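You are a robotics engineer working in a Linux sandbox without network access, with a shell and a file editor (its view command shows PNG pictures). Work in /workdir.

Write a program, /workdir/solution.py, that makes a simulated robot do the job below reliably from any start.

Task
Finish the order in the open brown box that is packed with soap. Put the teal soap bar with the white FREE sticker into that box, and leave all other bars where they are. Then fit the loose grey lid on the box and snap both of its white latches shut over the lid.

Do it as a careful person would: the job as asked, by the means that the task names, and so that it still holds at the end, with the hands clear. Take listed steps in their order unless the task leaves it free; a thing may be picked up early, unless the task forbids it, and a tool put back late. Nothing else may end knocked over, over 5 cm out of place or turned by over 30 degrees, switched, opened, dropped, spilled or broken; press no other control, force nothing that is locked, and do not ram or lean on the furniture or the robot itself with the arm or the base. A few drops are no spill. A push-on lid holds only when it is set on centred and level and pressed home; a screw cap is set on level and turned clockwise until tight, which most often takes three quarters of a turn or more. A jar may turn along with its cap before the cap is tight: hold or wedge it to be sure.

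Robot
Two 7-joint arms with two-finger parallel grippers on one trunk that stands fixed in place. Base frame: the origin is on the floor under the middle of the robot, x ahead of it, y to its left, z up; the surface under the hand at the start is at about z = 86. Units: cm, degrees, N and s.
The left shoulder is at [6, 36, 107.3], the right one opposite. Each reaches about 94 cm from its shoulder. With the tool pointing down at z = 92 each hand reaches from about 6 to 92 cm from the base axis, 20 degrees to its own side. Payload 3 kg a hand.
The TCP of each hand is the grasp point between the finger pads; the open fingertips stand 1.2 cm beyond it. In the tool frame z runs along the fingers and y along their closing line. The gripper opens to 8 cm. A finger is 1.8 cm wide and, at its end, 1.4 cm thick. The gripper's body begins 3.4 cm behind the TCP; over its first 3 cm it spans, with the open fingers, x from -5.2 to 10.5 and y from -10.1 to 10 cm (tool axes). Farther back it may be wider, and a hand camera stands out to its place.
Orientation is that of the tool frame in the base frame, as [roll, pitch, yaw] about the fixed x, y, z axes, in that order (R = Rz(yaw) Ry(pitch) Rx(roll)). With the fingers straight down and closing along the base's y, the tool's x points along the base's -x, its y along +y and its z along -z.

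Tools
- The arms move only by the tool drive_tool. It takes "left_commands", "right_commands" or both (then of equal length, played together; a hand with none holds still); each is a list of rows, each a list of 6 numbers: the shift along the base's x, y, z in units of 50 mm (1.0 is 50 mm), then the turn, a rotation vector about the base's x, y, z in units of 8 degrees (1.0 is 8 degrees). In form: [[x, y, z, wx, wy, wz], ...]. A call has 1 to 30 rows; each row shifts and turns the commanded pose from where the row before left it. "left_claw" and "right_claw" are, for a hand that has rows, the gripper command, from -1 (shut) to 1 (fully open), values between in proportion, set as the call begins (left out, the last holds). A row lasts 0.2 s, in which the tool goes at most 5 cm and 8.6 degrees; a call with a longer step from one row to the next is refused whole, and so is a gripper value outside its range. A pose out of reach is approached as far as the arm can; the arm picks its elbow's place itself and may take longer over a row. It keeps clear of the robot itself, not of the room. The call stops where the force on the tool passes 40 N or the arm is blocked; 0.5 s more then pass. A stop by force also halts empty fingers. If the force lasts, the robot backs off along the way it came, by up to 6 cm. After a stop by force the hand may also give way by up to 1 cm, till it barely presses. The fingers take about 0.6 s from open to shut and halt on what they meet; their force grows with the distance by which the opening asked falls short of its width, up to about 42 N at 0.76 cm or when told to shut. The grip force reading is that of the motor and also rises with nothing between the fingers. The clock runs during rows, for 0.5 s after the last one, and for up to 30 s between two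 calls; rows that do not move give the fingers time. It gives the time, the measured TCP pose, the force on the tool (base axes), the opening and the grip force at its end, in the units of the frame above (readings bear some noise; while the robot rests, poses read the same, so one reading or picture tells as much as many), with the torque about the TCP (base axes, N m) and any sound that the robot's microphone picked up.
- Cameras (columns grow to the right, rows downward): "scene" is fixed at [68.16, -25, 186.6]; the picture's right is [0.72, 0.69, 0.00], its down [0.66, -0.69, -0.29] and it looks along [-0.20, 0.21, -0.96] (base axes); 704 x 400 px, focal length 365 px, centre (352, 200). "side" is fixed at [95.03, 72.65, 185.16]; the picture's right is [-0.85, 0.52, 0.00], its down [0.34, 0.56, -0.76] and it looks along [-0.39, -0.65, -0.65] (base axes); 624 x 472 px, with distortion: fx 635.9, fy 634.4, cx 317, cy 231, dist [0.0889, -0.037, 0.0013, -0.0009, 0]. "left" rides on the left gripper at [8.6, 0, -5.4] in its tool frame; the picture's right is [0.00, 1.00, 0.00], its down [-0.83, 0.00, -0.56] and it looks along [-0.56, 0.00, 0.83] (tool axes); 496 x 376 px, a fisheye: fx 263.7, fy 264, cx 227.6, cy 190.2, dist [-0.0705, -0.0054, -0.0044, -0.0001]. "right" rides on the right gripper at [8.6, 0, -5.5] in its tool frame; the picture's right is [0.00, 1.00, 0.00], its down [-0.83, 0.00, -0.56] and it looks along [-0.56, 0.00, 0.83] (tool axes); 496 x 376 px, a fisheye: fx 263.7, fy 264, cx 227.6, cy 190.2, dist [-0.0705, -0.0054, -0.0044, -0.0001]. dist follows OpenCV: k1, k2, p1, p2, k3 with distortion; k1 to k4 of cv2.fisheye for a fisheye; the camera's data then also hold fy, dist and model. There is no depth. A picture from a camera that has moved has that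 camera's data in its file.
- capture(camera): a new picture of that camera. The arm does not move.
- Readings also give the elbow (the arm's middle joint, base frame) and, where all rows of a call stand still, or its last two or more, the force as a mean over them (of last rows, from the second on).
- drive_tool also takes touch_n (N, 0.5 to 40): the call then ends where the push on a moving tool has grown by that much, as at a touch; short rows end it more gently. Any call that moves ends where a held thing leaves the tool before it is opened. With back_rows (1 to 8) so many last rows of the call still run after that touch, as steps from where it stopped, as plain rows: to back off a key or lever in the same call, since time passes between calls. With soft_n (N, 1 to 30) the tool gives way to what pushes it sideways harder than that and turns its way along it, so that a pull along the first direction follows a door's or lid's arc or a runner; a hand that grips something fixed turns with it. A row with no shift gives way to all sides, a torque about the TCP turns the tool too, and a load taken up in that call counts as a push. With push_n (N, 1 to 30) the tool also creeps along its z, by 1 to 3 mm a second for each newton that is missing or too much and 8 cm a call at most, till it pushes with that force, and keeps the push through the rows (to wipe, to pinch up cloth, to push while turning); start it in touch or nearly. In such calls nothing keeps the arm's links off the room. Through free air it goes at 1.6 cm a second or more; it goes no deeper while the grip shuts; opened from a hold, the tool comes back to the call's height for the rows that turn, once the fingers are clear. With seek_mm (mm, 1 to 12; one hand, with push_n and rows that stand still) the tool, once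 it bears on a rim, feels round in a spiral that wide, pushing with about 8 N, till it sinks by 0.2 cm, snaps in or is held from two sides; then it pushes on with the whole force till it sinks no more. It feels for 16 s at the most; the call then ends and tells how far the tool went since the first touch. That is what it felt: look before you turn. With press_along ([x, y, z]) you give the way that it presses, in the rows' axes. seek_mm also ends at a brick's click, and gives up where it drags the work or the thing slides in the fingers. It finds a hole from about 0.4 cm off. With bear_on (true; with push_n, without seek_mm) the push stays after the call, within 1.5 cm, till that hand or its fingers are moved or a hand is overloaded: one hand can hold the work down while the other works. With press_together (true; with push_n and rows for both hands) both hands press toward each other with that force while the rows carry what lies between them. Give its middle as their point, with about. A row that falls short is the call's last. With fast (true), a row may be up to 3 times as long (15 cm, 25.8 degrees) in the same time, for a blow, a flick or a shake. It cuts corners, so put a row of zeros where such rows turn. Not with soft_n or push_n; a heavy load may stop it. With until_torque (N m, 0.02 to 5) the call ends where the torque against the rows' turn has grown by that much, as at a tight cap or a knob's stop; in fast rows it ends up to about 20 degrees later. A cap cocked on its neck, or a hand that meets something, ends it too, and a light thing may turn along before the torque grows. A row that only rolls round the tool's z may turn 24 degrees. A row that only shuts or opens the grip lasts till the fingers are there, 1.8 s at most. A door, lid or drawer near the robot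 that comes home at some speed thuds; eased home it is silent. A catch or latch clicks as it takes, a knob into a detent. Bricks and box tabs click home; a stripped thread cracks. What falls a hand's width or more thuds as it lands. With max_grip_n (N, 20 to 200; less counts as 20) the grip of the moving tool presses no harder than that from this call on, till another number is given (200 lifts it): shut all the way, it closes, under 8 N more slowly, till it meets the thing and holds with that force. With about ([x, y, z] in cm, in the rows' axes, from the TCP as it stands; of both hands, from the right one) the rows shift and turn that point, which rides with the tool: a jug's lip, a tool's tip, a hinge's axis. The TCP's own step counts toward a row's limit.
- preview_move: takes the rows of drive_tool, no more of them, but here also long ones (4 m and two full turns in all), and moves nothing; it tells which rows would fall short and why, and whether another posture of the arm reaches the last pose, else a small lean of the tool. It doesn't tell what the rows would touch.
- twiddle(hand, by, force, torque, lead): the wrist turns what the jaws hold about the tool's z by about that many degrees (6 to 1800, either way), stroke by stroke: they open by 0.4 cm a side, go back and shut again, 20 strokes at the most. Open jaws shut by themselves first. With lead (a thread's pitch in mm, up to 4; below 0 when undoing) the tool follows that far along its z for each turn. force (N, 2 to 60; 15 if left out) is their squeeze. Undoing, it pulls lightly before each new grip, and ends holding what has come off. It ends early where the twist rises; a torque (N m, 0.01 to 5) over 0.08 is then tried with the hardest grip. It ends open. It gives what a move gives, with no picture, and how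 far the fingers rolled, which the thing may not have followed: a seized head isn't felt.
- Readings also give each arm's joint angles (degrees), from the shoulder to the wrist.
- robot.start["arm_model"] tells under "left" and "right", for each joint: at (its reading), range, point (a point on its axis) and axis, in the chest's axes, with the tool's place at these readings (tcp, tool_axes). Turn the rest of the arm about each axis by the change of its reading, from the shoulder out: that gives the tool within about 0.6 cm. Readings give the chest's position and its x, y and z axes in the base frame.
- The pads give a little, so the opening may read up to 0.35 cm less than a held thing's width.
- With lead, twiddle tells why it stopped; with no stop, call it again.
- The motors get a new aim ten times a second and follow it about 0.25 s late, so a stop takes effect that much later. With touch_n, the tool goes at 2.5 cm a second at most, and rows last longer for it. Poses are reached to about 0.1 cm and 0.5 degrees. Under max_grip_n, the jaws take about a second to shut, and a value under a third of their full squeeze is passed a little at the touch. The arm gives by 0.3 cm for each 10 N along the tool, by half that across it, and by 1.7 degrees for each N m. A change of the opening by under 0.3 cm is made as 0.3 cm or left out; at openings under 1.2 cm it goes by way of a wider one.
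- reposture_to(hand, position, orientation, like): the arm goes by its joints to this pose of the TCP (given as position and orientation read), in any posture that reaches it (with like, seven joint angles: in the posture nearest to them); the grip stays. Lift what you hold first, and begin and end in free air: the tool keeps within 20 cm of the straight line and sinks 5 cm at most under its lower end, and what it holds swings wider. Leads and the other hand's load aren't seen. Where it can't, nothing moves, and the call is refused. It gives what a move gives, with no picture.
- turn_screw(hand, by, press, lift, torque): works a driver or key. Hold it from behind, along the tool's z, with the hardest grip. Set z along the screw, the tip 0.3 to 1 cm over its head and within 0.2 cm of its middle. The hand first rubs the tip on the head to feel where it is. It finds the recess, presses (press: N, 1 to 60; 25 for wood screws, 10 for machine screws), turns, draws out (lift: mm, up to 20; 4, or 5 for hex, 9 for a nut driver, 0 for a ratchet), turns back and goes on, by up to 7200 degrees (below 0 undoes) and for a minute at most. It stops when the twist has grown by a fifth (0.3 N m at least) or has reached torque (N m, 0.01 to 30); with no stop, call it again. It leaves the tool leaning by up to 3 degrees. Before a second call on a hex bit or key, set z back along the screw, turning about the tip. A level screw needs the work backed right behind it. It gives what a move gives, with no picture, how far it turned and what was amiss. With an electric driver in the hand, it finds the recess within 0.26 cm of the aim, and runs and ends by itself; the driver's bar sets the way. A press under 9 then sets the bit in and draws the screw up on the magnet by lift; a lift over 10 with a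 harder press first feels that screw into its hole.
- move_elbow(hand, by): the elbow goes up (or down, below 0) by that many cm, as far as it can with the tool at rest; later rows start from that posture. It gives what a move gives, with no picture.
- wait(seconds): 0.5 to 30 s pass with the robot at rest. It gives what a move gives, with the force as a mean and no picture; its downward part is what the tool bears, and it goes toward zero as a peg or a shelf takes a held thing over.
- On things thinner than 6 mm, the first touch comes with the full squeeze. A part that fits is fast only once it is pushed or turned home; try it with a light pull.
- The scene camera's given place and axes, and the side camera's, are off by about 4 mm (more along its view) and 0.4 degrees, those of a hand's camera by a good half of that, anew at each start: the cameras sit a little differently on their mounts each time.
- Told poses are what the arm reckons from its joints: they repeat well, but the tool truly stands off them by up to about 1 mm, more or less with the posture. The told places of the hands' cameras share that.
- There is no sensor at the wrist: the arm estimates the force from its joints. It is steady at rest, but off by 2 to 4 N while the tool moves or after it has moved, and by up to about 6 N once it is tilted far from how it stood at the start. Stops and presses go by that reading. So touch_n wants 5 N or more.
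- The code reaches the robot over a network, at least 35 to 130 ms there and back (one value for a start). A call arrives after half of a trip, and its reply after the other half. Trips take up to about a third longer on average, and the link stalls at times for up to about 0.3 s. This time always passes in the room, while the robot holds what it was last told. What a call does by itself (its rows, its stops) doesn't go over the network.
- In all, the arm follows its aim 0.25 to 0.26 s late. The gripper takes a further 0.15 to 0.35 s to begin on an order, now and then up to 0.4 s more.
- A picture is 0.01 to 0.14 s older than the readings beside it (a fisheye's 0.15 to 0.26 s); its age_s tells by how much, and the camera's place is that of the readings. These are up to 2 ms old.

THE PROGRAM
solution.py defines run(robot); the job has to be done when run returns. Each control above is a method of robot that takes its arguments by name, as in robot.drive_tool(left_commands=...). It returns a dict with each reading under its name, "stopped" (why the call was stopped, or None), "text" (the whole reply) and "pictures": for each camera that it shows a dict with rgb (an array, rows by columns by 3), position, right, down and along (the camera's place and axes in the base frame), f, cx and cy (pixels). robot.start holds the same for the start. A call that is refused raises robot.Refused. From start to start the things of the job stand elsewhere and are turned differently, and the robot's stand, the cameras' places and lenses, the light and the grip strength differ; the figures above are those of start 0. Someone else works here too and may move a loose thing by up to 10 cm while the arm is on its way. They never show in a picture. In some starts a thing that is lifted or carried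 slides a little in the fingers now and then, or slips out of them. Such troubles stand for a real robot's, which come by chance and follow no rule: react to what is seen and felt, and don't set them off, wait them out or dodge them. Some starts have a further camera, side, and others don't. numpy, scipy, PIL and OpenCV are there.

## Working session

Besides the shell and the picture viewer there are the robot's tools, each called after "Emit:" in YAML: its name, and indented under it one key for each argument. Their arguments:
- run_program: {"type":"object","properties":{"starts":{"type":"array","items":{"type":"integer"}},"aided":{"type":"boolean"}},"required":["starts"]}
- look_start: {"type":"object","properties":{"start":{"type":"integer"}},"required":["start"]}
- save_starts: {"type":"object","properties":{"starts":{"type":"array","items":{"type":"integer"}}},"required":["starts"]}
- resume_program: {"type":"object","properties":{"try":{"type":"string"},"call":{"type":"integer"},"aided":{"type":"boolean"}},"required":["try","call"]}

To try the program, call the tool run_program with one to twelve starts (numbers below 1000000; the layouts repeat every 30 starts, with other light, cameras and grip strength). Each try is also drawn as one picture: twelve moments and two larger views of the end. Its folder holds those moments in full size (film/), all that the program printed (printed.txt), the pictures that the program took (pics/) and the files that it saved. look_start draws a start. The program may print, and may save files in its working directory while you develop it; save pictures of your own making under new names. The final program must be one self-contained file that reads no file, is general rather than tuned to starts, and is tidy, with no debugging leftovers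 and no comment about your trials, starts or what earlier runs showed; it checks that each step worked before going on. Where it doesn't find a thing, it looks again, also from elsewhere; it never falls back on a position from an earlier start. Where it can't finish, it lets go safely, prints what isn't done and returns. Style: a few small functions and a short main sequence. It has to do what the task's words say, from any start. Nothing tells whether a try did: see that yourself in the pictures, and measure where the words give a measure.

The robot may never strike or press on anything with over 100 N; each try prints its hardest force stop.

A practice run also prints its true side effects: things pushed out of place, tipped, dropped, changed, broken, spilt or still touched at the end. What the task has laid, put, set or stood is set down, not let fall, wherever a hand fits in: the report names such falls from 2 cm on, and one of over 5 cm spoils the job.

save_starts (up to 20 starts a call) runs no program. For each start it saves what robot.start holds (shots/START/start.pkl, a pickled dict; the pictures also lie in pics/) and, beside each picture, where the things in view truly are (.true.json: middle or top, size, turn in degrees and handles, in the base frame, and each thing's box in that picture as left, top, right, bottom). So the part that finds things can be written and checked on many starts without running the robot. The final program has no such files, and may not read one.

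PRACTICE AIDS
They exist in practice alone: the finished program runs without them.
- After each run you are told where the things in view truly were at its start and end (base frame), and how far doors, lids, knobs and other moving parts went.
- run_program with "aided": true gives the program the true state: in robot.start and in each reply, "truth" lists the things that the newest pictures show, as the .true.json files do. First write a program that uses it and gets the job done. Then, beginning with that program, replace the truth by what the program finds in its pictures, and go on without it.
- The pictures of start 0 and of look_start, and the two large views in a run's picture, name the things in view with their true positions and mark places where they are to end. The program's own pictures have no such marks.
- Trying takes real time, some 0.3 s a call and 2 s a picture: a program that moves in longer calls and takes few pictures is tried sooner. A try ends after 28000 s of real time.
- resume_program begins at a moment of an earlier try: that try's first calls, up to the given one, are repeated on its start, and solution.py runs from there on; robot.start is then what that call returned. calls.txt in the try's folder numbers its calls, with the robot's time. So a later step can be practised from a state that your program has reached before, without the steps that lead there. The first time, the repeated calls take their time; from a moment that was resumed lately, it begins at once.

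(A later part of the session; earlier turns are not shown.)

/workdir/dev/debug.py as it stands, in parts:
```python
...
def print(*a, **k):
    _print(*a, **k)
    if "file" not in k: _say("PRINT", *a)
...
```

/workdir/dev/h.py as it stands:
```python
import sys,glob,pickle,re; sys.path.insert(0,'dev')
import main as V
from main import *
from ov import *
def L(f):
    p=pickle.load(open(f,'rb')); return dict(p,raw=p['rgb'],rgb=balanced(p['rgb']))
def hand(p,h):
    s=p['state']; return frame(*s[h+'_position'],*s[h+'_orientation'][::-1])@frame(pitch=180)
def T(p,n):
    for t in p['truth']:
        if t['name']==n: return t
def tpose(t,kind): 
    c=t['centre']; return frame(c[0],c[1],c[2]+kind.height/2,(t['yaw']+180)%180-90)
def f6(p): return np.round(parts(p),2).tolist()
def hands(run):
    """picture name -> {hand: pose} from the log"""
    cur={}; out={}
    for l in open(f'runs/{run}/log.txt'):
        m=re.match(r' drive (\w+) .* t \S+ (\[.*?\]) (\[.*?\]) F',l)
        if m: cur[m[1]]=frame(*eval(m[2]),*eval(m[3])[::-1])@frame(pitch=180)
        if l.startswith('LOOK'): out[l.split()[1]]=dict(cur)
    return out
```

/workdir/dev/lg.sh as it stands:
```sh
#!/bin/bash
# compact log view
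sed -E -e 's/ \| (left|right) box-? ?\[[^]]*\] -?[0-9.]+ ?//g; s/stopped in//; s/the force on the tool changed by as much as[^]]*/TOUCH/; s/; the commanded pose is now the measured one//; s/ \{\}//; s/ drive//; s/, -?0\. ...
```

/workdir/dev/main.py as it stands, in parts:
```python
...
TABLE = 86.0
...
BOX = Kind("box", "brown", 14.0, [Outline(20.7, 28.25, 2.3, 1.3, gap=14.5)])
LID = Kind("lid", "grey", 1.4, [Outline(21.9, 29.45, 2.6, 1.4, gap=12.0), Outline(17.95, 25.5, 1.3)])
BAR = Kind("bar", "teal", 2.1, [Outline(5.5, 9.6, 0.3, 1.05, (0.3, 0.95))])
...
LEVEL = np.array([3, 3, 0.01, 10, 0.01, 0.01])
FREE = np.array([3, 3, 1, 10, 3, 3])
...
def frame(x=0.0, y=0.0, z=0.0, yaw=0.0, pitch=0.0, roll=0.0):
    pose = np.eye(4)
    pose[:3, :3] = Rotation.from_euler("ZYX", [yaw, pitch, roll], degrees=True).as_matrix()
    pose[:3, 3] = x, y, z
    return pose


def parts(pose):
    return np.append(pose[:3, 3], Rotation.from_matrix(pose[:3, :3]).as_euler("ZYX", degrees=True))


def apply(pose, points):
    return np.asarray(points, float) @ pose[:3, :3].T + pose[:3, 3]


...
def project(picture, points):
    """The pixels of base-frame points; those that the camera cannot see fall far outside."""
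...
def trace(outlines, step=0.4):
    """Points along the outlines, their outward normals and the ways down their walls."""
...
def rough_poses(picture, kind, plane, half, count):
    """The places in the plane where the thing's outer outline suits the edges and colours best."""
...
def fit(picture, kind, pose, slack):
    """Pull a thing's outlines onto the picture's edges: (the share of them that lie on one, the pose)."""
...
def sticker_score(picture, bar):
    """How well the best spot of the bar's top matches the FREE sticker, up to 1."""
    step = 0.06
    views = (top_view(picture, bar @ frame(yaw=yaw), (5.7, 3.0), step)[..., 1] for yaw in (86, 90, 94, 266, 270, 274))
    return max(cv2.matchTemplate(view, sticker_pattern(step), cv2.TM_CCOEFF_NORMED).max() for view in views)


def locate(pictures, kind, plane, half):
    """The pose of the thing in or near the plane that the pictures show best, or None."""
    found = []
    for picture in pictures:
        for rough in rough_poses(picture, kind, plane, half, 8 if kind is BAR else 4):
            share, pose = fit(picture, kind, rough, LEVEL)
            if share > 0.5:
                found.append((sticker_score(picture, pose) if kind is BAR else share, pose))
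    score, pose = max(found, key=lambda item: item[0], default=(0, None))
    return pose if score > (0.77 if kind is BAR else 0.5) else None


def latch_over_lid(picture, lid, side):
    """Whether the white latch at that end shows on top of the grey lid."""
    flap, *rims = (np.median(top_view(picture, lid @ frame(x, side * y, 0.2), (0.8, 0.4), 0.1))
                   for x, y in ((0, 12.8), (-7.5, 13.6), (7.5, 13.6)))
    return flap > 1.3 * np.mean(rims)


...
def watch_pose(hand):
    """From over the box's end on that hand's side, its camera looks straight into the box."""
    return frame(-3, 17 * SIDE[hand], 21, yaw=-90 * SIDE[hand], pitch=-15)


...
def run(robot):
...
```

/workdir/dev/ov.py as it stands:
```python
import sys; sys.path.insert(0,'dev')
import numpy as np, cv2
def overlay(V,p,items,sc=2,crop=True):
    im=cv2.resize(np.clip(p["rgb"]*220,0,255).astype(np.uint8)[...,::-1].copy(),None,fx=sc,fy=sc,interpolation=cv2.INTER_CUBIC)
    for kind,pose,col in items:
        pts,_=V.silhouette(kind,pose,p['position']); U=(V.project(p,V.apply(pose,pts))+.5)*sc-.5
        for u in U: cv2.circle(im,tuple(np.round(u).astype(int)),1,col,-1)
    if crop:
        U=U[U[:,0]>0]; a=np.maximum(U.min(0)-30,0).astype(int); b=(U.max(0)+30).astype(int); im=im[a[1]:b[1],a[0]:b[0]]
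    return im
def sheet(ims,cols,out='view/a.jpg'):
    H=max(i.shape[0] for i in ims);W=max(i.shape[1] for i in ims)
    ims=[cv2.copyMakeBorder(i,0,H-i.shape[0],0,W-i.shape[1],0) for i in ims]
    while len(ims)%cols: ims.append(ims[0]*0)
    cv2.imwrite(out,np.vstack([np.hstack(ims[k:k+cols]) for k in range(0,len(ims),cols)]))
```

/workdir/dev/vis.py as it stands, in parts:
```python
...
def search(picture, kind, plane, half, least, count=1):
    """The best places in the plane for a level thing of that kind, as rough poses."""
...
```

View /workdir/view/a.jpg

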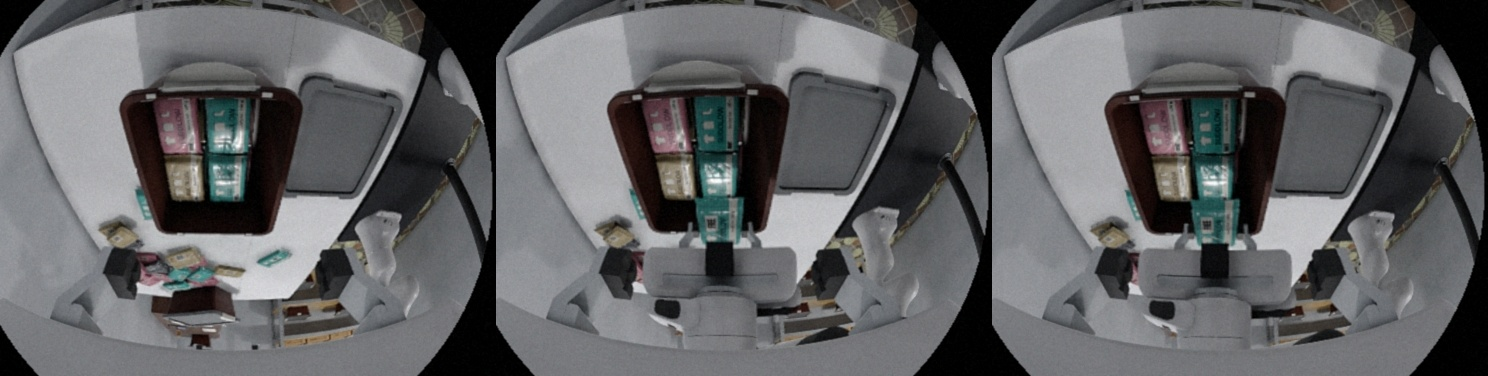

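```bash
cd /workdir && python3 - <<'EOF'
import sys; sys.path.insert(0,'dev')
from h import *
r='runs/011_start51/'
ims=[]
for n in ['04_left','05_right','13_right','14_right']:
    p=L(r+n+'.pkl'); tb=tpose(T(p,'storage box'),BOX)
    print(n,f6(tb))
    for rough in rough_poses(p,BOX,tb,(26,26),4):
        s,q=fit(p,BOX,rough,LEVEL); s2,q2=fit(p,BOX,q,FREE); print('  ',f6(rough)[:4],round(s,2),f6(q)[:4],round(s2,2),f6(q2))
    ims.append(overlay(V,p,[(BOX,tb,(0,255,0)),(BOX,fit(p,BOX,tb,LEVEL)[1],(0,0,255))]))
sheet(ims[1:3],2)
EOF
```

```text
04_left [68.7, -13.3, 100.0, 2.0, 0.0, 0.0]
   [68.3, -13.31, 100.0, 2.0] 0.88 [68.37, -13.17, 100.0, 2.04] 1.0 [68.41, -13.27, 99.79, 2.1, 0.2, 0.61]
   [68.74, -14.5, 100.0, 2.0] 0.88 [68.37, -13.18, 100.0, 2.04] 1.0 [68.41, -13.26, 99.8, 2.12, 0.22, 0.64]
   [68.66, -12.1, 100.0, 2.0] 0.89 [68.37, -13.17, 100.0, 2.06] 1.0 [68.41, -13.26, 99.79, 2.1, 0.21, 0.64]
   [68.38, -15.71, 100.0, 2.0] 0.81 [68.44, -14.9, 100.0, 2.11] 0.89 [68.44, -14.78, 99.65, 2.26, -0.23, 2.32]
05_right [68.7, -13.3, 100.0, 2.0, 0.0, 0.0]
   [68.71, -13.7, 100.0, 2.0] 0.49 [68.81, -13.43, 100.0, 1.26] 1.0 [68.7, -13.33, 99.46, 1.68, -0.0, -0.66]
   [68.66, -12.1, 100.0, 2.0] 0.49 [68.82, -13.41, 100.0, 1.1] 1.0 [68.7, -13.35, 99.46, 1.65, 0.03, -0.68]
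   [68.36, -14.91, 100.0, 2.0] 0.42 [68.71, -14.68, 100.0, 2.64] 1.0 [68.7, -13.34, 99.46, 1.67, 0.05, -0.67]
   [68.8, -16.1, 100.0, 2.0] 0.44 [68.73, -14.69, 100.0, 2.47] 1.0 [68.7, -13.34, 99.46, 1.66, -0.02, -0.66]
13_right [68.7, -13.3, 100.0, 2.0, 0.0, 0.0]
   [68.71, -13.7, 100.0, 2.0] 0.49 [68.84, -13.52, 100.0, 1.31] 0.96 [68.72, -13.41, 99.43, 1.7, 0.06, -0.59]
   [68.66, -12.1, 100.0, 2.0] 0.49 [68.81, -13.53, 100.0, 1.44] 0.96 [68.73, -13.42, 99.44, 1.7, 0.21, -0.68]
   [68.77, -15.3, 100.0, 2.0] 0.4 [68.77, -14.89, 100.0, 1.13] 0.97 [68.72, -13.42, 99.44, 1.71, 0.22, -0.67]
   [68.6, -10.5, 100.0, 2.0] 0.41 [68.77, -9.91, 100.0, 1.0] 0.74 [69.02, -10.49, 99.87, 1.67, 5.88, -0.51]
14_right [68.7, -13.3, 100.0, 2.0, 0.0, 0.0]
   [68.71, -13.7, 100.0, 2.0] 0.49 [68.82, -13.49, 100.0, 1.3] 0.96 [68.71, -13.4, 99.41, 1.69, -0.02, -0.71]
   [68.66, -12.1, 100.0, 2.0] 0.49 [68.83, -13.48, 100.0, 1.31] 0.96 [68.71, -13.41, 99.41, 1.71, -0.01, -0.7]
   [68.77, -15.3, 100.0, 2.0] 0.51 [68.82, -15.02, 100.0, 1.93] 0.96 [68.71, -13.41, 99.41, 1.74, -0.01, -0.7]
   [68.6, -10.5, 100.0, 2.0] 0.36 [68.69, -11.35, 100.0, 1.89] 0.86 [68.68, -11.7, 99.44, 1.76, 0.4, -0.73]
```

```bash
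cd /workdir && cat > dev/t_fit.py <<'EOF'
import sys; sys.path.insert(0,'dev')
from h import *
from multiprocessing import Pool
def one(f):
    p=L(f); out=[]
    lid=T(p,'box lid'); box=T(p,'storage box')
    for kind,t in ((BOX,box),(LID,lid)):
        if t is None: continue
        if kind is BOX and lid is not None and lid['centre'][2]>95: continue
        if kind is LID and t['centre'][2]>100: continue
        tp=tpose(t,kind); d=norm(p['position']-tp[:3,3])
        U=project(p,apply(tp,trace(kind.outlines)[0])); vis=np.mean((U[:,0]>0)&(U[:,0]<p['rgb'].shape[1])&(U[:,1]>0)&(U[:,1]<p['rgb'].shape[0]))
        off=norm((p['position']-tp[:3,3])[:2])
        if 'scene' in f or off>16 or vis<0.9 or d<15: continue
        res={}
        for name,sl in (('L',LEVEL),('F',FREE),('M',np.array([3,3,0.5,10,0.7,0.7]))):
            c=[fit(p,kind,r,sl) for r in rough_poses(p,kind,tp,(26,26),4)]
            if not c: res[name]=(0,np.zeros(6)); continue
            s,q=max(c,key=lambda c:c[0]); res[name]=(s,parts(q)-parts(tp))
        out.append((f,kind.name+('_on' if kind is LID and tp[2,3]>95 else ''),res))
    return out
if __name__=='__main__':
    cv2.setNumThreads(1)
    fs=[f for f in sorted(glob.glob('runs/01[01]_*/*_[lr]*.pkl')) if int(f.split('/')[-1][:2])<32 and len(f.split('/')[-1].split('_')[0])==2]
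    R=sum(Pool().map(one,fs),[])
    pickle.dump(R,open('dev/t_fit.pkl','wb'))
    for k in ('box','lid','lid_on'):
        for m in 'LFM':
            S=np.array([r[2][m][0] for r in R if r[1]==k]); E=np.array([r[2][m][1] for r in R if r[1]==k])
            e=np.hypot(E[:,0],E[:,1])
            print(k,m,len(S),'share pct0/5/50',np.round(np.percentile(S,[0,5,50]),2),'xy err 50/95/100',np.round(np.percentile(e,[50,95,100]),2),'yaw',np.round(np.percentile(abs(E[:,3]),[50,95,100]),2),'z',np.round(np.percentile(E[:,2],[0,5,50,95,100]),2))
EOF
nproc; time OMP_NUM_THREADS=1 OPENBLAS_NUM_THREADS=1 python3 dev/t_fit.py
```

```text
2
box L 13 share pct0/5/50 [0.45 0.47 0.8 ] xy err 50/95/100 [0.36 1.78 2.57] yaw [0.52 0.97 1.03] z [-0.01 -0.01 -0.    0.    0.01]
box F 13 share pct0/5/50 [0.89 0.9  0.94] xy err 50/95/100 [0.28 0.8  0.84] yaw [0.31 0.53 0.68] z [-0.54 -0.52 -0.15  0.17  0.28]
box M 13 share pct0/5/50 [0.89 0.9  0.95] xy err 50/95/100 [0.29 0.81 0.85] yaw [0.3  0.53 0.67] z [-0.55 -0.52 -0.15  0.15  0.26]
lid L 91 share pct0/5/50 [0.45 0.57 0.94] xy err 50/95/100 [0.3  1.43 1.6 ] yaw [0.12 0.34 0.62] z [-0.01 -0.01  0.    0.01  0.01]
lid F 91 share pct0/5/50 [0.56 0.7  1.  ] xy err 50/95/100 [0.25 0.77 1.22] yaw [0.2  0.64 2.44] z [-0.52 -0.47  0.01  1.21  1.94]
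lid M 91 share pct0/5/50 [0.51 0.65 1.  ] xy err 50/95/100 [0.23 0.58 1.35] yaw [0.19 0.48 0.94] z [-0.49 -0.46  0.    0.63  1.28]Traceback (most recent call last):
  File "/workdir/dev/t_fit.py", line 30, in <module>
    e=np.hypot(E[:,0],E[:,1])
               ~^^^^^
IndexError: too many indices for array: array is 1-dimensional, but 2 were indexed

real	2m34.423s
user	4m57.494s
sys	0m0.790s
```

```bash
cd /workdir && sed -i 's/off>16 or vis<0.9 or d<15/not (20<off<28 and abs(p["position"][0]-tp[0,3])<7 and p["position"][2]-tp[2,3]<32) or vis<0.9/' dev/t_fit.py && sed -i "s/for k in ('box','lid','lid_on')/for k in ('box','lid_on')/; s/glob('runs\/01\[01\]_\*/glob('runs\/01[1]_*/; s/<32 and len/<46 and len/" dev/t_fit.py && time OMP_NUM_THREADS=1 OPENBLAS_NUM_THREADS=1 python3 dev/t_fit.py; python3 - <<'EOF'
import pickle,numpy as np
R=pickle.load(open('/workdir/dev/t_fit.pkl','rb'))
seen=set()
for f,k,res in R:
    key=(f.split('/')[1],f.split('_')[-1],k)
    if key in seen: continue
    seen.add(key)
    print(f[9:-4],k,*[f"{m} {res[m][0]:.2f} {np.round(res[m][1][:4],2).tolist()}" for m in 'LF'])
EOF
```

```text
box L 93 share pct0/5/50 [0.47 0.49 0.89] xy err 50/95/100 [0.36 0.93 1.72] yaw [0.29 0.87 0.98] z [-0.   -0.   -0.    0.    0.01]
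box F 93 share pct0/5/50 [0.96 0.98 1.  ] xy err 50/95/100 [0.3  0.83 0.86] yaw [0.25 0.49 0.65] z [-0.66 -0.58 -0.12  0.56  0.6 ]
box M 93 share pct0/5/50 [0.96 0.98 1.  ] xy err 50/95/100 [0.31 0.83 0.87] yaw [0.26 0.5  0.65] z [-0.66 -0.58 -0.13  0.54  0.57]
lid_on L 46 share pct0/5/50 [0.51 0.57 0.86] xy err 50/95/100 [0.3  1.06 1.41] yaw [0.17 0.57 0.61] z [-0.01 -0.01 -0.01  0.01  0.01]
lid_on F 46 share pct0/5/50 [0.86 0.87 0.95] xy err 50/95/100 [0.31 0.8  0.82] yaw [0.18 0.53 0.57] z [-0.52 -0.46 -0.19  0.38  0.45]
lid_on M 46 share pct0/5/50 [0.86 0.87 0.95] xy err 50/95/100 [0.31 0.8  0.82] yaw [0.18 0.53 0.58] z [-0.52 -0.46 -0.19  0.37  0.45]
start33/04_left box L 0.93 [-0.51, 0.52, -0.0, 0.3] F 1.00 [-0.46, 0.44, -0.14, 0.38]
start33/05_right box L 1.00 [0.09, -0.34, 0.0, 0.11] F 1.00 [0.05, -0.44, 0.18, 0.01]
start33/41_left lid_on L 0.92 [-0.4, 0.54, -0.01, -0.12] F 1.00 [-0.35, 0.41, -0.2, -0.07]
start33/43_right lid_on L 0.95 [0.1, -0.27, 0.01, -0.4] F 0.96 [0.07, -0.36, 0.1, -0.43]
start35/04_left box L 1.00 [0.12, 0.02, 0.01, 0.4] F 1.00 [0.08, 0.17, 0.22, 0.41]
start35/05_right box L 1.00 [-0.19, -0.04, -0.0, 0.35] F 1.00 [-0.2, 0.0, -0.0, 0.32]
start35/25_left lid_on L 1.00 [0.02, 0.23, 0.0, 0.12] F 1.00 [0.02, 0.26, 0.02, 0.13]
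start35/27_right lid_on L 0.94 [-0.2, -0.22, -0.01, -0.01] F 0.95 [-0.19, -0.09, -0.17, -0.03]
start39/04_left box L 0.87 [-0.03, 0.17, -0.0, -0.06] F 1.00 [0.01, 0.08, -0.28, 0.07]
start39/05_right box L 0.99 [0.06, 0.04, -0.0, -0.0] F 1.00 [0.04, 0.12, -0.05, -0.07]
start39/24_left lid_on L 0.86 [0.01, 0.31, -0.01, 0.01] F 1.00 [0.06, 0.1, -0.3, 0.1]
start39/26_right lid_on L 0.81 [0.06, -0.16, -0.01, 0.28] F 0.95 [0.05, 0.03, -0.3, 0.25]
start47/04_left box L 0.80 [-0.27, 0.89, -0.0, 0.4] F 1.00 [-0.23, 0.78, -0.38, 0.48]
start47/05_right box L 0.97 [0.41, -0.41, -0.0, -0.16] F 1.00 [0.39, -0.34, -0.04, -0.21]
start47/40_left lid_on L 0.63 [-0.35, 1.02, -0.01, -0.14] F 1.00 [-0.24, 0.78, -0.44, 0.37]
start47/42_right lid_on L 0.96 [0.38, -0.46, -0.0, 0.06] F 0.97 [0.37, -0.39, -0.1, 0.02]
start51/04_left box L 0.89 [-0.33, 0.13, -0.0, 0.06] F 1.00 [-0.3, 0.04, -0.21, 0.08]
start51/05_right box L 0.49 [0.11, -0.13, -0.0, -0.74] F 1.00 [-0.0, -0.04, -0.54, -0.32]
start60/04_left box L 0.87 [-0.33, 0.19, -0.0, 0.44] F 1.00 [-0.31, 0.12, -0.25, 0.47]
start60/05_right box L 0.50 [0.47, -0.12, 0.0, -0.47] F 1.00 [0.22, -0.45, 0.55, -0.27]
start60/39_left lid_on L 0.76 [-0.35, 0.27, -0.01, 0.37] F 1.00 [-0.31, 0.11, -0.33, 0.46]
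start60/41_right lid_on L 0.65 [0.18, 0.0, 0.01, 0.03] F 1.00 [0.18, -0.29, 0.43, -0.0]
start61/04_left box L 1.00 [-0.34, 0.77, -0.0, 0.38] F 1.00 [-0.32, 0.69, -0.02, 0.42]
start61/05_right box L 1.00 [0.01, -0.07, 0.0, 0.23] F 1.00 [-0.01, -0.19, 0.21, 0.15]
start61/27_left lid_on L 0.82 [-0.43, 0.83, -0.01, 0.25] F 1.00 [-0.36, 0.66, -0.27, 0.44]
start61/29_right lid_on L 0.96 [-0.03, -0.18, 0.01, 0.61] F 0.97 [-0.06, -0.26, 0.1, 0.57]
start62/04_left box L 1.00 [0.13, -0.14, 0.0, 0.41] F 1.00 [0.06, -0.06, 0.18, 0.47]
start62/05_right box L 0.96 [-0.19, 0.27, -0.0, 0.16] F 1.00 [-0.18, 0.33, -0.06, 0.11]
start62/24_left lid_on L 0.99 [0.07, 0.1, -0.0, 0.18] F 1.00 [0.04, 0.04, -0.07, 0.24]
start62/26_right lid_on L 0.95 [-0.12, 0.19, -0.0, 0.16] F 0.95 [-0.13, 0.24, -0.07, 0.14]
real	2m52.050s
user	5m22.158s
sys	0m1.038s
```

```bash
cd /workdir && python3 - <<'EOF'
s=open('dev/main.py').read()
old=s[s.index('def locate('):s.index('def latch_over_lid')]
new='''def locate(pictures, kind, plane, half):
    """The pose of the thing in or near the plane that the pictures show best, or None."""
    found = []
    for picture in pictures:
        for rough in rough_poses(picture, kind, plane, half, 8 if kind is BAR else 4):
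            share, pose = fit(picture, kind, rough, LEVEL if kind is BAR else FREE)
            x, y, z, yaw, pitch, roll = parts(inv(plane) @ pose)
            if share > 0.5 and abs(z) < 2 and np.hypot(pitch, roll) < 5:
                score = sticker_score(picture, pose) if kind is BAR else share
                found.append((score, plane @ frame(x, y, yaw=yaw)))
    score, pose = max(found, key=lambda item: item[0], default=(0, None))
    return pose if score > (0.77 if kind is BAR else 0.6) else None


'''
s=s.replace(old,new).replace('''"""From over the box's end on that hand's side, its camera looks straight into the box."""''','''"""From above the box's end on that hand's side, its camera looks into the box."""''')
open('dev/main.py','w').write(s)
EOF
cat > dev/t_fit2.py <<'EOF'
import sys; sys.path.insert(0,'dev')
from h import *
from multiprocessing import Pool
def one(run):
    lines=open(run+'/log.txt').read().split('\n'); out=[]; looks=[]; done=set()
    for l in lines:
        if l.startswith('LOOK'): looks.append(l.split()[1])
        elif l.startswith('  locate'):
            kind={'box':BOX,'lid':LID}.get(l.split()[1])
            if kind and looks:
                ps=[L(f'{run}/{n}.pkl') for n in looks[-3:]]
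                t=next((T(p,'storage box' if kind is BOX else 'box lid') for p in ps if T(p,'storage box' if kind is BOX else 'box lid')),None)
                key=(kind.name,len(ps))
                if t and key not in done and (len(ps)==3 or kind is LID):
                    done.add(key); tp=tpose(t,kind)
                    if len(ps)==3:
                        res=[]
                        for p in ps:
                            c=[fit(p,kind,r,FREE) for r in rough_poses(p,kind,frame(60,5,TABLE+kind.height),(45,55),4)]
                            res.append(' '.join(f"{s:.2f}/{norm((q-tp)[:2,3]):.1f}/{q[2,3]-tp[2,3]:.1f}" for s,q in sorted(c,key=lambda c:-c[0])[:1]+[c_ for c_ in c if norm((c_[1]-tp)[:2,3])>4][:1]))
                        out.append(f"{run[9:]} survey {kind.name} "+' | '.join(res))
                    else:
                        s,q=max([fit(ps[0],kind,r,FREE) for r in rough_poses(ps[0],kind,tp,(26,26),4)],key=lambda c:c[0]); s2,q2=fit(ps[0],kind,q@frame(z=tp[2,3]-q[2,3]),LEVEL)
                        out.append(f"{run[9:]} close {s:.2f} {np.round(parts(q)-parts(tp),1).tolist()}")
            looks=[]
    return out
if __name__=='__main__':
    cv2.setNumThreads(1)
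    for o in Pool().map(one,sorted(glob.glob('runs/011_*')+['runs/009_start13','runs/009_start4','runs/010_start42','runs/010_start45','runs/010_start52','runs/010_start56'])): print(*o,sep='\n')
EOF
time OMP_NUM_THREADS=1 OPENBLAS_NUM_THREADS=1 python3 dev/t_fit2.py
```

```text
start13 survey box 0.72/0.6/0.2 | 0.86/0.2/0.3 | 0.86/0.3/0.9
start13 survey lid 0.95/0.4/0.5 | 0.89/0.3/0.5 0.24/35.9/0.4 | 0.24/37.4/-1.0 0.24/37.4/-1.0
start13 close 0.90 [-0.5, 0.6, -0.1, -0.3, 0.5, -0.1]
start4 survey box 0.73/0.5/-0.7 | 1.00/0.4/0.4 | 1.00/0.5/1.0
start4 survey lid 0.98/0.4/-0.1 | 0.94/0.3/0.4 | 0.89/0.2/1.2 0.38/5.2/0.7
start4 close 0.89 [0.1, 0.1, -0.3, 0.1, 0.0, -0.1]
start42 survey box 0.67/0.2/-0.1 | 0.96/0.6/0.0 | 0.84/0.5/0.9
start42 survey lid 0.93/0.4/0.4 | 0.89/0.5/-0.0 | 0.47/35.6/-1.2 0.45/36.9/-2.1
start42 close 0.89 [-0.1, 0.4, 0.0, -0.2, -0.3, -0.0]
start45 survey box 0.80/0.2/-0.2 0.57/4.1/1.4 | 1.00/0.4/0.1 | 1.00/0.4/0.7
start45 survey lid 1.00/0.3/-0.1 | 0.96/0.4/0.2 | 0.65/0.2/1.2 0.17/9.6/-0.1
start45 close 0.89 [-0.0, -0.3, -0.1, 0.2, 0.3, -0.1]
start52 survey box 0.74/0.7/-0.1 | 0.93/0.5/0.4 | 0.48/0.5/0.7
start52 survey lid 0.92/0.4/0.4 | 0.67/1.3/0.9 | 0.59/0.2/0.2 0.33/25.6/0.9
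start52 close 0.87 [-0.1, -0.1, 0.3, -0.1, 0.2, -0.2]
start56 survey box 0.74/1.7/-1.3 | 0.97/0.1/0.2 | 1.00/0.7/0.4
start56 survey lid 1.00/0.7/-0.3 | 1.00/0.1/0.2 | 0.92/0.9/0.5
start56 close 0.90 [-0.0, 0.2, -0.6, -0.1, 0.1, 0.0]
start33 survey box 0.67/0.5/-0.0 0.59/4.2/-0.6 | 1.00/0.4/0.3 | 0.86/0.1/1.5
start33 survey lid 0.58/1.2/1.8 | 0.86/0.3/0.4 | 0.38/5.6/-1.5 0.38/5.6/-1.5
start33 close 0.90 [-0.3, 0.3, -0.2, 0.3, 0.5, -0.1]
start33 close 0.96 [0.1, -0.4, 0.1, -0.4, -0.3, 0.0]
start35 survey box 0.65/0.4/0.2 0.49/4.9/0.4 | 1.00/0.2/-0.1 | 1.00/0.1/0.9
start35 survey lid 1.00/0.2/0.2 | 1.00/0.2/-0.0 | 0.53/1.1/0.7 0.34/16.4/0.3
start35 close 0.92 [0.2, 0.2, 0.0, 0.1, 0.0, -0.4]
start35 close 0.95 [-0.2, -0.1, -0.2, -0.0, -0.1, 0.1]
start39 survey box 0.68/1.7/0.2 0.54/4.6/-0.3 | 1.00/0.2/-0.2 | 0.78/0.9/-0.2
start39 survey lid 0.96/0.4/-0.1 | 1.00/0.2/-0.1 | 0.71/1.1/0.8 0.27/6.6/0.4
start39 close 0.88 [0.2, 0.0, -0.4, -0.1, 0.3, -0.3]
start39 close 0.95 [0.0, 0.0, -0.3, 0.2, -0.2, -0.1]
start47 survey box 0.69/1.9/-1.0 | 0.99/0.7/0.5 | 1.00/0.6/0.5
start47 survey lid 1.00/0.7/0.0 | 0.96/0.5/0.2 | 0.46/0.3/1.3 0.32/13.7/0.0
start47 close 0.89 [-0.1, 0.7, -0.5, 0.1, 0.0, -0.1]
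start47 close 0.97 [0.4, -0.4, -0.1, 0.0, -0.3, 0.1]
start51 survey box 0.65/1.1/0.0 0.53/4.1/-0.5 | 1.00/0.6/-0.5 | 0.93/0.7/0.5
start60 survey box 0.70/0.1/-0.5 0.54/4.4/-0.4 | 1.00/0.5/0.7 | 
start60 survey lid 0.98/0.3/-0.3 | 0.99/0.2/0.7 | 0.62/0.6/0.2 0.26/20.5/-0.2
start60 close 0.88 [-0.2, 0.1, -0.3, 0.1, -0.3, 0.0]
start60 close 1.00 [0.2, -0.3, 0.4, -0.0, 0.3, 0.0]
start61 survey box 0.85/0.6/-0.2 0.62/5.6/-0.3 | 1.00/0.3/0.3 | 1.00/0.1/0.4
start61 survey lid 0.96/0.4/0.3 | 0.98/0.3/0.5 | 0.98/0.2/0.4 0.38/39.2/-0.3
start61 close 0.90 [-0.3, 0.7, -0.2, 0.0, 0.2, 0.1]
start61 close 0.97 [-0.1, -0.3, 0.1, 0.6, -0.2, -0.1]
start62 survey box 0.76/0.1/-0.3 | 1.00/0.1/-0.2 | 0.87/0.7/0.6
start62 survey lid 1.00/0.4/-0.0 | 0.95/0.2/-0.1 | 0.48/26.1/1.3 0.45/26.4/-0.8
start62 close 0.89 [0.2, -0.0, -0.2, 0.1, -0.5, -0.2]
start62 close 0.95 [-0.1, 0.2, -0.1, 0.1, -0.3, 0.2]
real	1m9.348s
user	2m2.051s
sys	0m1.321s
```

```bash
cd /workdir && python3 - <<'EOF'
s=open('dev/main.py').read()
old=s[s.index('def locate('):s.index('def latch_over_lid')]
new='''def locate(pictures, kind, plane, half):
    """The pose of the thing in the plane, as the pictures show it best, or None. A bar needs the sticker."""
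    found = []
    for picture in pictures:
        for rough in rough_poses(picture, kind, plane, half, 8 if kind is BAR else 4):
            share, pose = fit(picture, kind, rough, LEVEL if kind is BAR else FREE)
            x, y, z, yaw, pitch, roll = parts(inv(plane) @ pose)
            if share > 0.5 and abs(z) < 2 and np.hypot(pitch, roll) < 5:
                sticker = sticker_score(picture, pose) if kind is BAR else 1
                if sticker > 0.77:
                    found.append((share + 4 * sticker, plane @ frame(x, y, yaw=yaw)))
    return max(found, key=lambda item: item[0], default=(0, None))[1]


'''
open('dev/main.py','w').write(s.replace(old,new))
EOF
cat > dev/sm.py <<'EOF'
import sys,re,glob
for run in sys.argv[1:]:
    out=[]; last=None
    for l in open(run+'/log.txt'):
        if l.startswith('  measure'): out.append(l.split()[1][0]+l.split()[2][1:])
        elif 'heard' in l:
            m=re.search(r"n=(\d+).*? t \S+ \[.*?, .*?, (.*?)\].*heard: (\w+)",l); out.append(f"{m[3]}(n{m[1]},z{m[2]})")
        elif l.startswith('PRINT') and 'Done' not in l: out.append('!'+l[6:].strip()[:45])
        elif re.search("touch_n': 15.*changed by",l): out.append('T'+re.search(r't \S+ \[.*?, .*?, (.*?)\]',l)[1])
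        if 'locate' in l and 'None' in l: out.append('no'+l.split()[1])
        if 'passed its' in l: out.append('FORCE')
    print(run.split('_')[-1][5:],*out)
EOF
python3 dev/sm.py runs/011_start{33,35,39,47,60,61,62}; cat dev/main.py dev/debug.py > solution.py
```

```text
33 nobar nobar !pack_bar: a finger landed on something nobar b.00 l.78 l.74 l.71 l.76 snap(n9,z100.73) l.00 click(n11,z102.07) click(n7,z102.37)
35 nobar nobox b.00 l.76 l.74 snap(n9,z100.72) l.00 click(n7,z102.33) click(n7,z102.4)
39 nobar b.00 l.73 l.77 snap(n9,z100.67) l.00 click(n7,z102.38) click(n7,z102.34)
47 nobar !pack_bar: the bar is not where it was seen nobar nobox b.00 l.81 l.77 snap(n9,z100.72) l.00 click(n11,z102.11) click(n7,z102.42)
60 nobox nobar !pack_bar: what the left hand held slipped out nobar b.00 l.76 l.70 l.72 l.75 snap(n9,z100.7) l.00 click(n11,z102.08) click(n7,z102.35)
61 nobar nobar b.00 l.80 l.76 snap(n9,z100.75) l.00 click(n11,z102.12) click(n7,z102.43)
62 nobar b.00 l.77 l.76 snap(n9,z100.75) l.00 click(n7,z102.45) click(n7,z102.34)
```

```bash
cd /workdir && for s in 33 60; do bash dev/lg.sh runs/011_start$s/log.txt | sed -E 's/el \[[^]]*\]//; s/bar \[[^|]*\| //' | awk '/measure box/{f=1} f' | awk '/op 2\.[12]/{g=1} g' | grep -E "measure|touch_n|LOOK" | head -11 | cut -c1-150; done; bash dev/lg.sh runs/011_start61/log.txt | grep -E "locate bar|LOOK" | sed -n 8,22p | cut -c1-60
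```

```text
LOOK 37_left box [63.7,-13.2,93.0] -88.0 0 | lid [63.3,-12.6,101.9] -87.0 1
  measure lid 0.78 [63.08,-12.11,102.44,3.11,1.84,0.64] (1.4s)
LOOK 38_left box [63.7,-13.2,93.0] -88.0 0 | lid [63.6,-13.2,102.1] -87.0 1
  measure lid 0.74 [63.23,-12.74,102.57,2.79,-0.66,0.64] (1.1s)
 right n=9 {'touch_n': 8} t 179.8 [53.68,-13.81,100.82] [179.9,0.0,-87.7] F [0.3,0.3,-0.4] op 2.16  [" row 9 (right hand): TOUCH]
LOOK 39_left box [63.7,-13.2,93.0] -88.0 0 | lid [63.7,-13.2,102.2] -87.0 0
  measure lid 0.71 [63.39,-12.68,102.75,2.5,1.44,-0.21] (1.0s)
LOOK 40_left box [63.7,-13.2,93.0] -88.0 0 | lid [63.6,-13.3,102.1] -88.0 1
  measure lid 0.76 [63.28,-12.86,102.53,2.32,-1.2,1.45] (1.3s)
 right n=9 {'touch_n': 8} t 187.6 [53.71,-13.76,100.73] [-180.0,0.0,-87.5] F [-1.0,-2.5,-0.3] op 2.16  ['heard: snap'," row 9 (right hand): TOUCH]
LOOK 41_left box [63.7,-13.2,93.0] -88.0 0 | lid [63.7,-13.2,99.6] -87.0 0
LOOK 35_left box [68.7,-13.3,93.0] -88.0 0 | lid [68.4,-13.4,101.8] -87.0 0
  measure lid 0.76 [68.17,-13.23,102.25,2.48,0.42,0.44] (1.3s)
LOOK 36_left box [68.7,-13.3,93.0] -88.0 0 | lid [68.6,-13.2,102.1] -87.0 1
  measure lid 0.70 [68.4,-13.03,102.64,2.12,1.05,0.28] (1.0s)
 right n=9 {'touch_n': 8} t 180.9 [58.58,-13.39,100.67] [-178.2,0.9,-87.2] F [-0.5,-0.5,0.9] op 2.18  [" row 8 (right hand): TOUCH]
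LOOK 37_left box [68.7,-13.2,93.0] -88.0 0 | lid [68.6,-13.2,102.0] -87.0 2
  measure lid 0.72 [68.27,-13.05,102.32,2.94,-1.91,0.74] (1.2s)
LOOK 38_left box [68.7,-13.2,93.0] -88.0 0 | lid [68.6,-13.2,102.2] -88.0 1
  measure lid 0.75 [68.32,-12.99,102.59,2.44,0.09,0.75] (1.2s)
 right n=9 {'touch_n': 8} t 188.9 [58.67,-13.3,100.7] [-179.4,1.1,-87.8] F [0.2,-0.3,-0.8] op 2.18  ['heard: snap'," row 9 (right hand): TOUCH]
LOOK 39_left box [68.7,-13.2,93.0] -88.0 0 | lid [68.7,-13.2,99.6] -88.0 0
  locate bar None (1.2s)
LOOK 08_left bar [43.6,35.7,87.0] -41.0 0 | box [73.7,-3.3,9
LOOK 09_right bar [43.6,35.7,87.0] -41.0 0 | box [73.7,-3.3,
LOOK 10_scene bar [43.6,35.7,87.0] -41.0 0 | box [73.7,-3.3,
  locate bar [43.3,35.3,88.1,49.56] (5.8s)
LOOK 11_left 
  locate bar [43.15,35.77,88.1,-130.28] (0.3s)
LOOK 12_left 
  locate bar None (0.3s)
LOOK 13_left 
  locate bar [43.76,27.93,88.1,-129.24] (0.3s)
LOOK 14_left bar [44.4,27.7,87.0] -40.0 0 | box [73.7,-3.3,9
  locate bar [43.89,27.78,88.1,-129.49] (0.4s)
LOOK 15_left bar [44.4,27.7,87.0] -40.0 0 | box [73.7,-3.3,9
  locate bar [43.83,27.94,88.1,-129.61] (0.7s)
```

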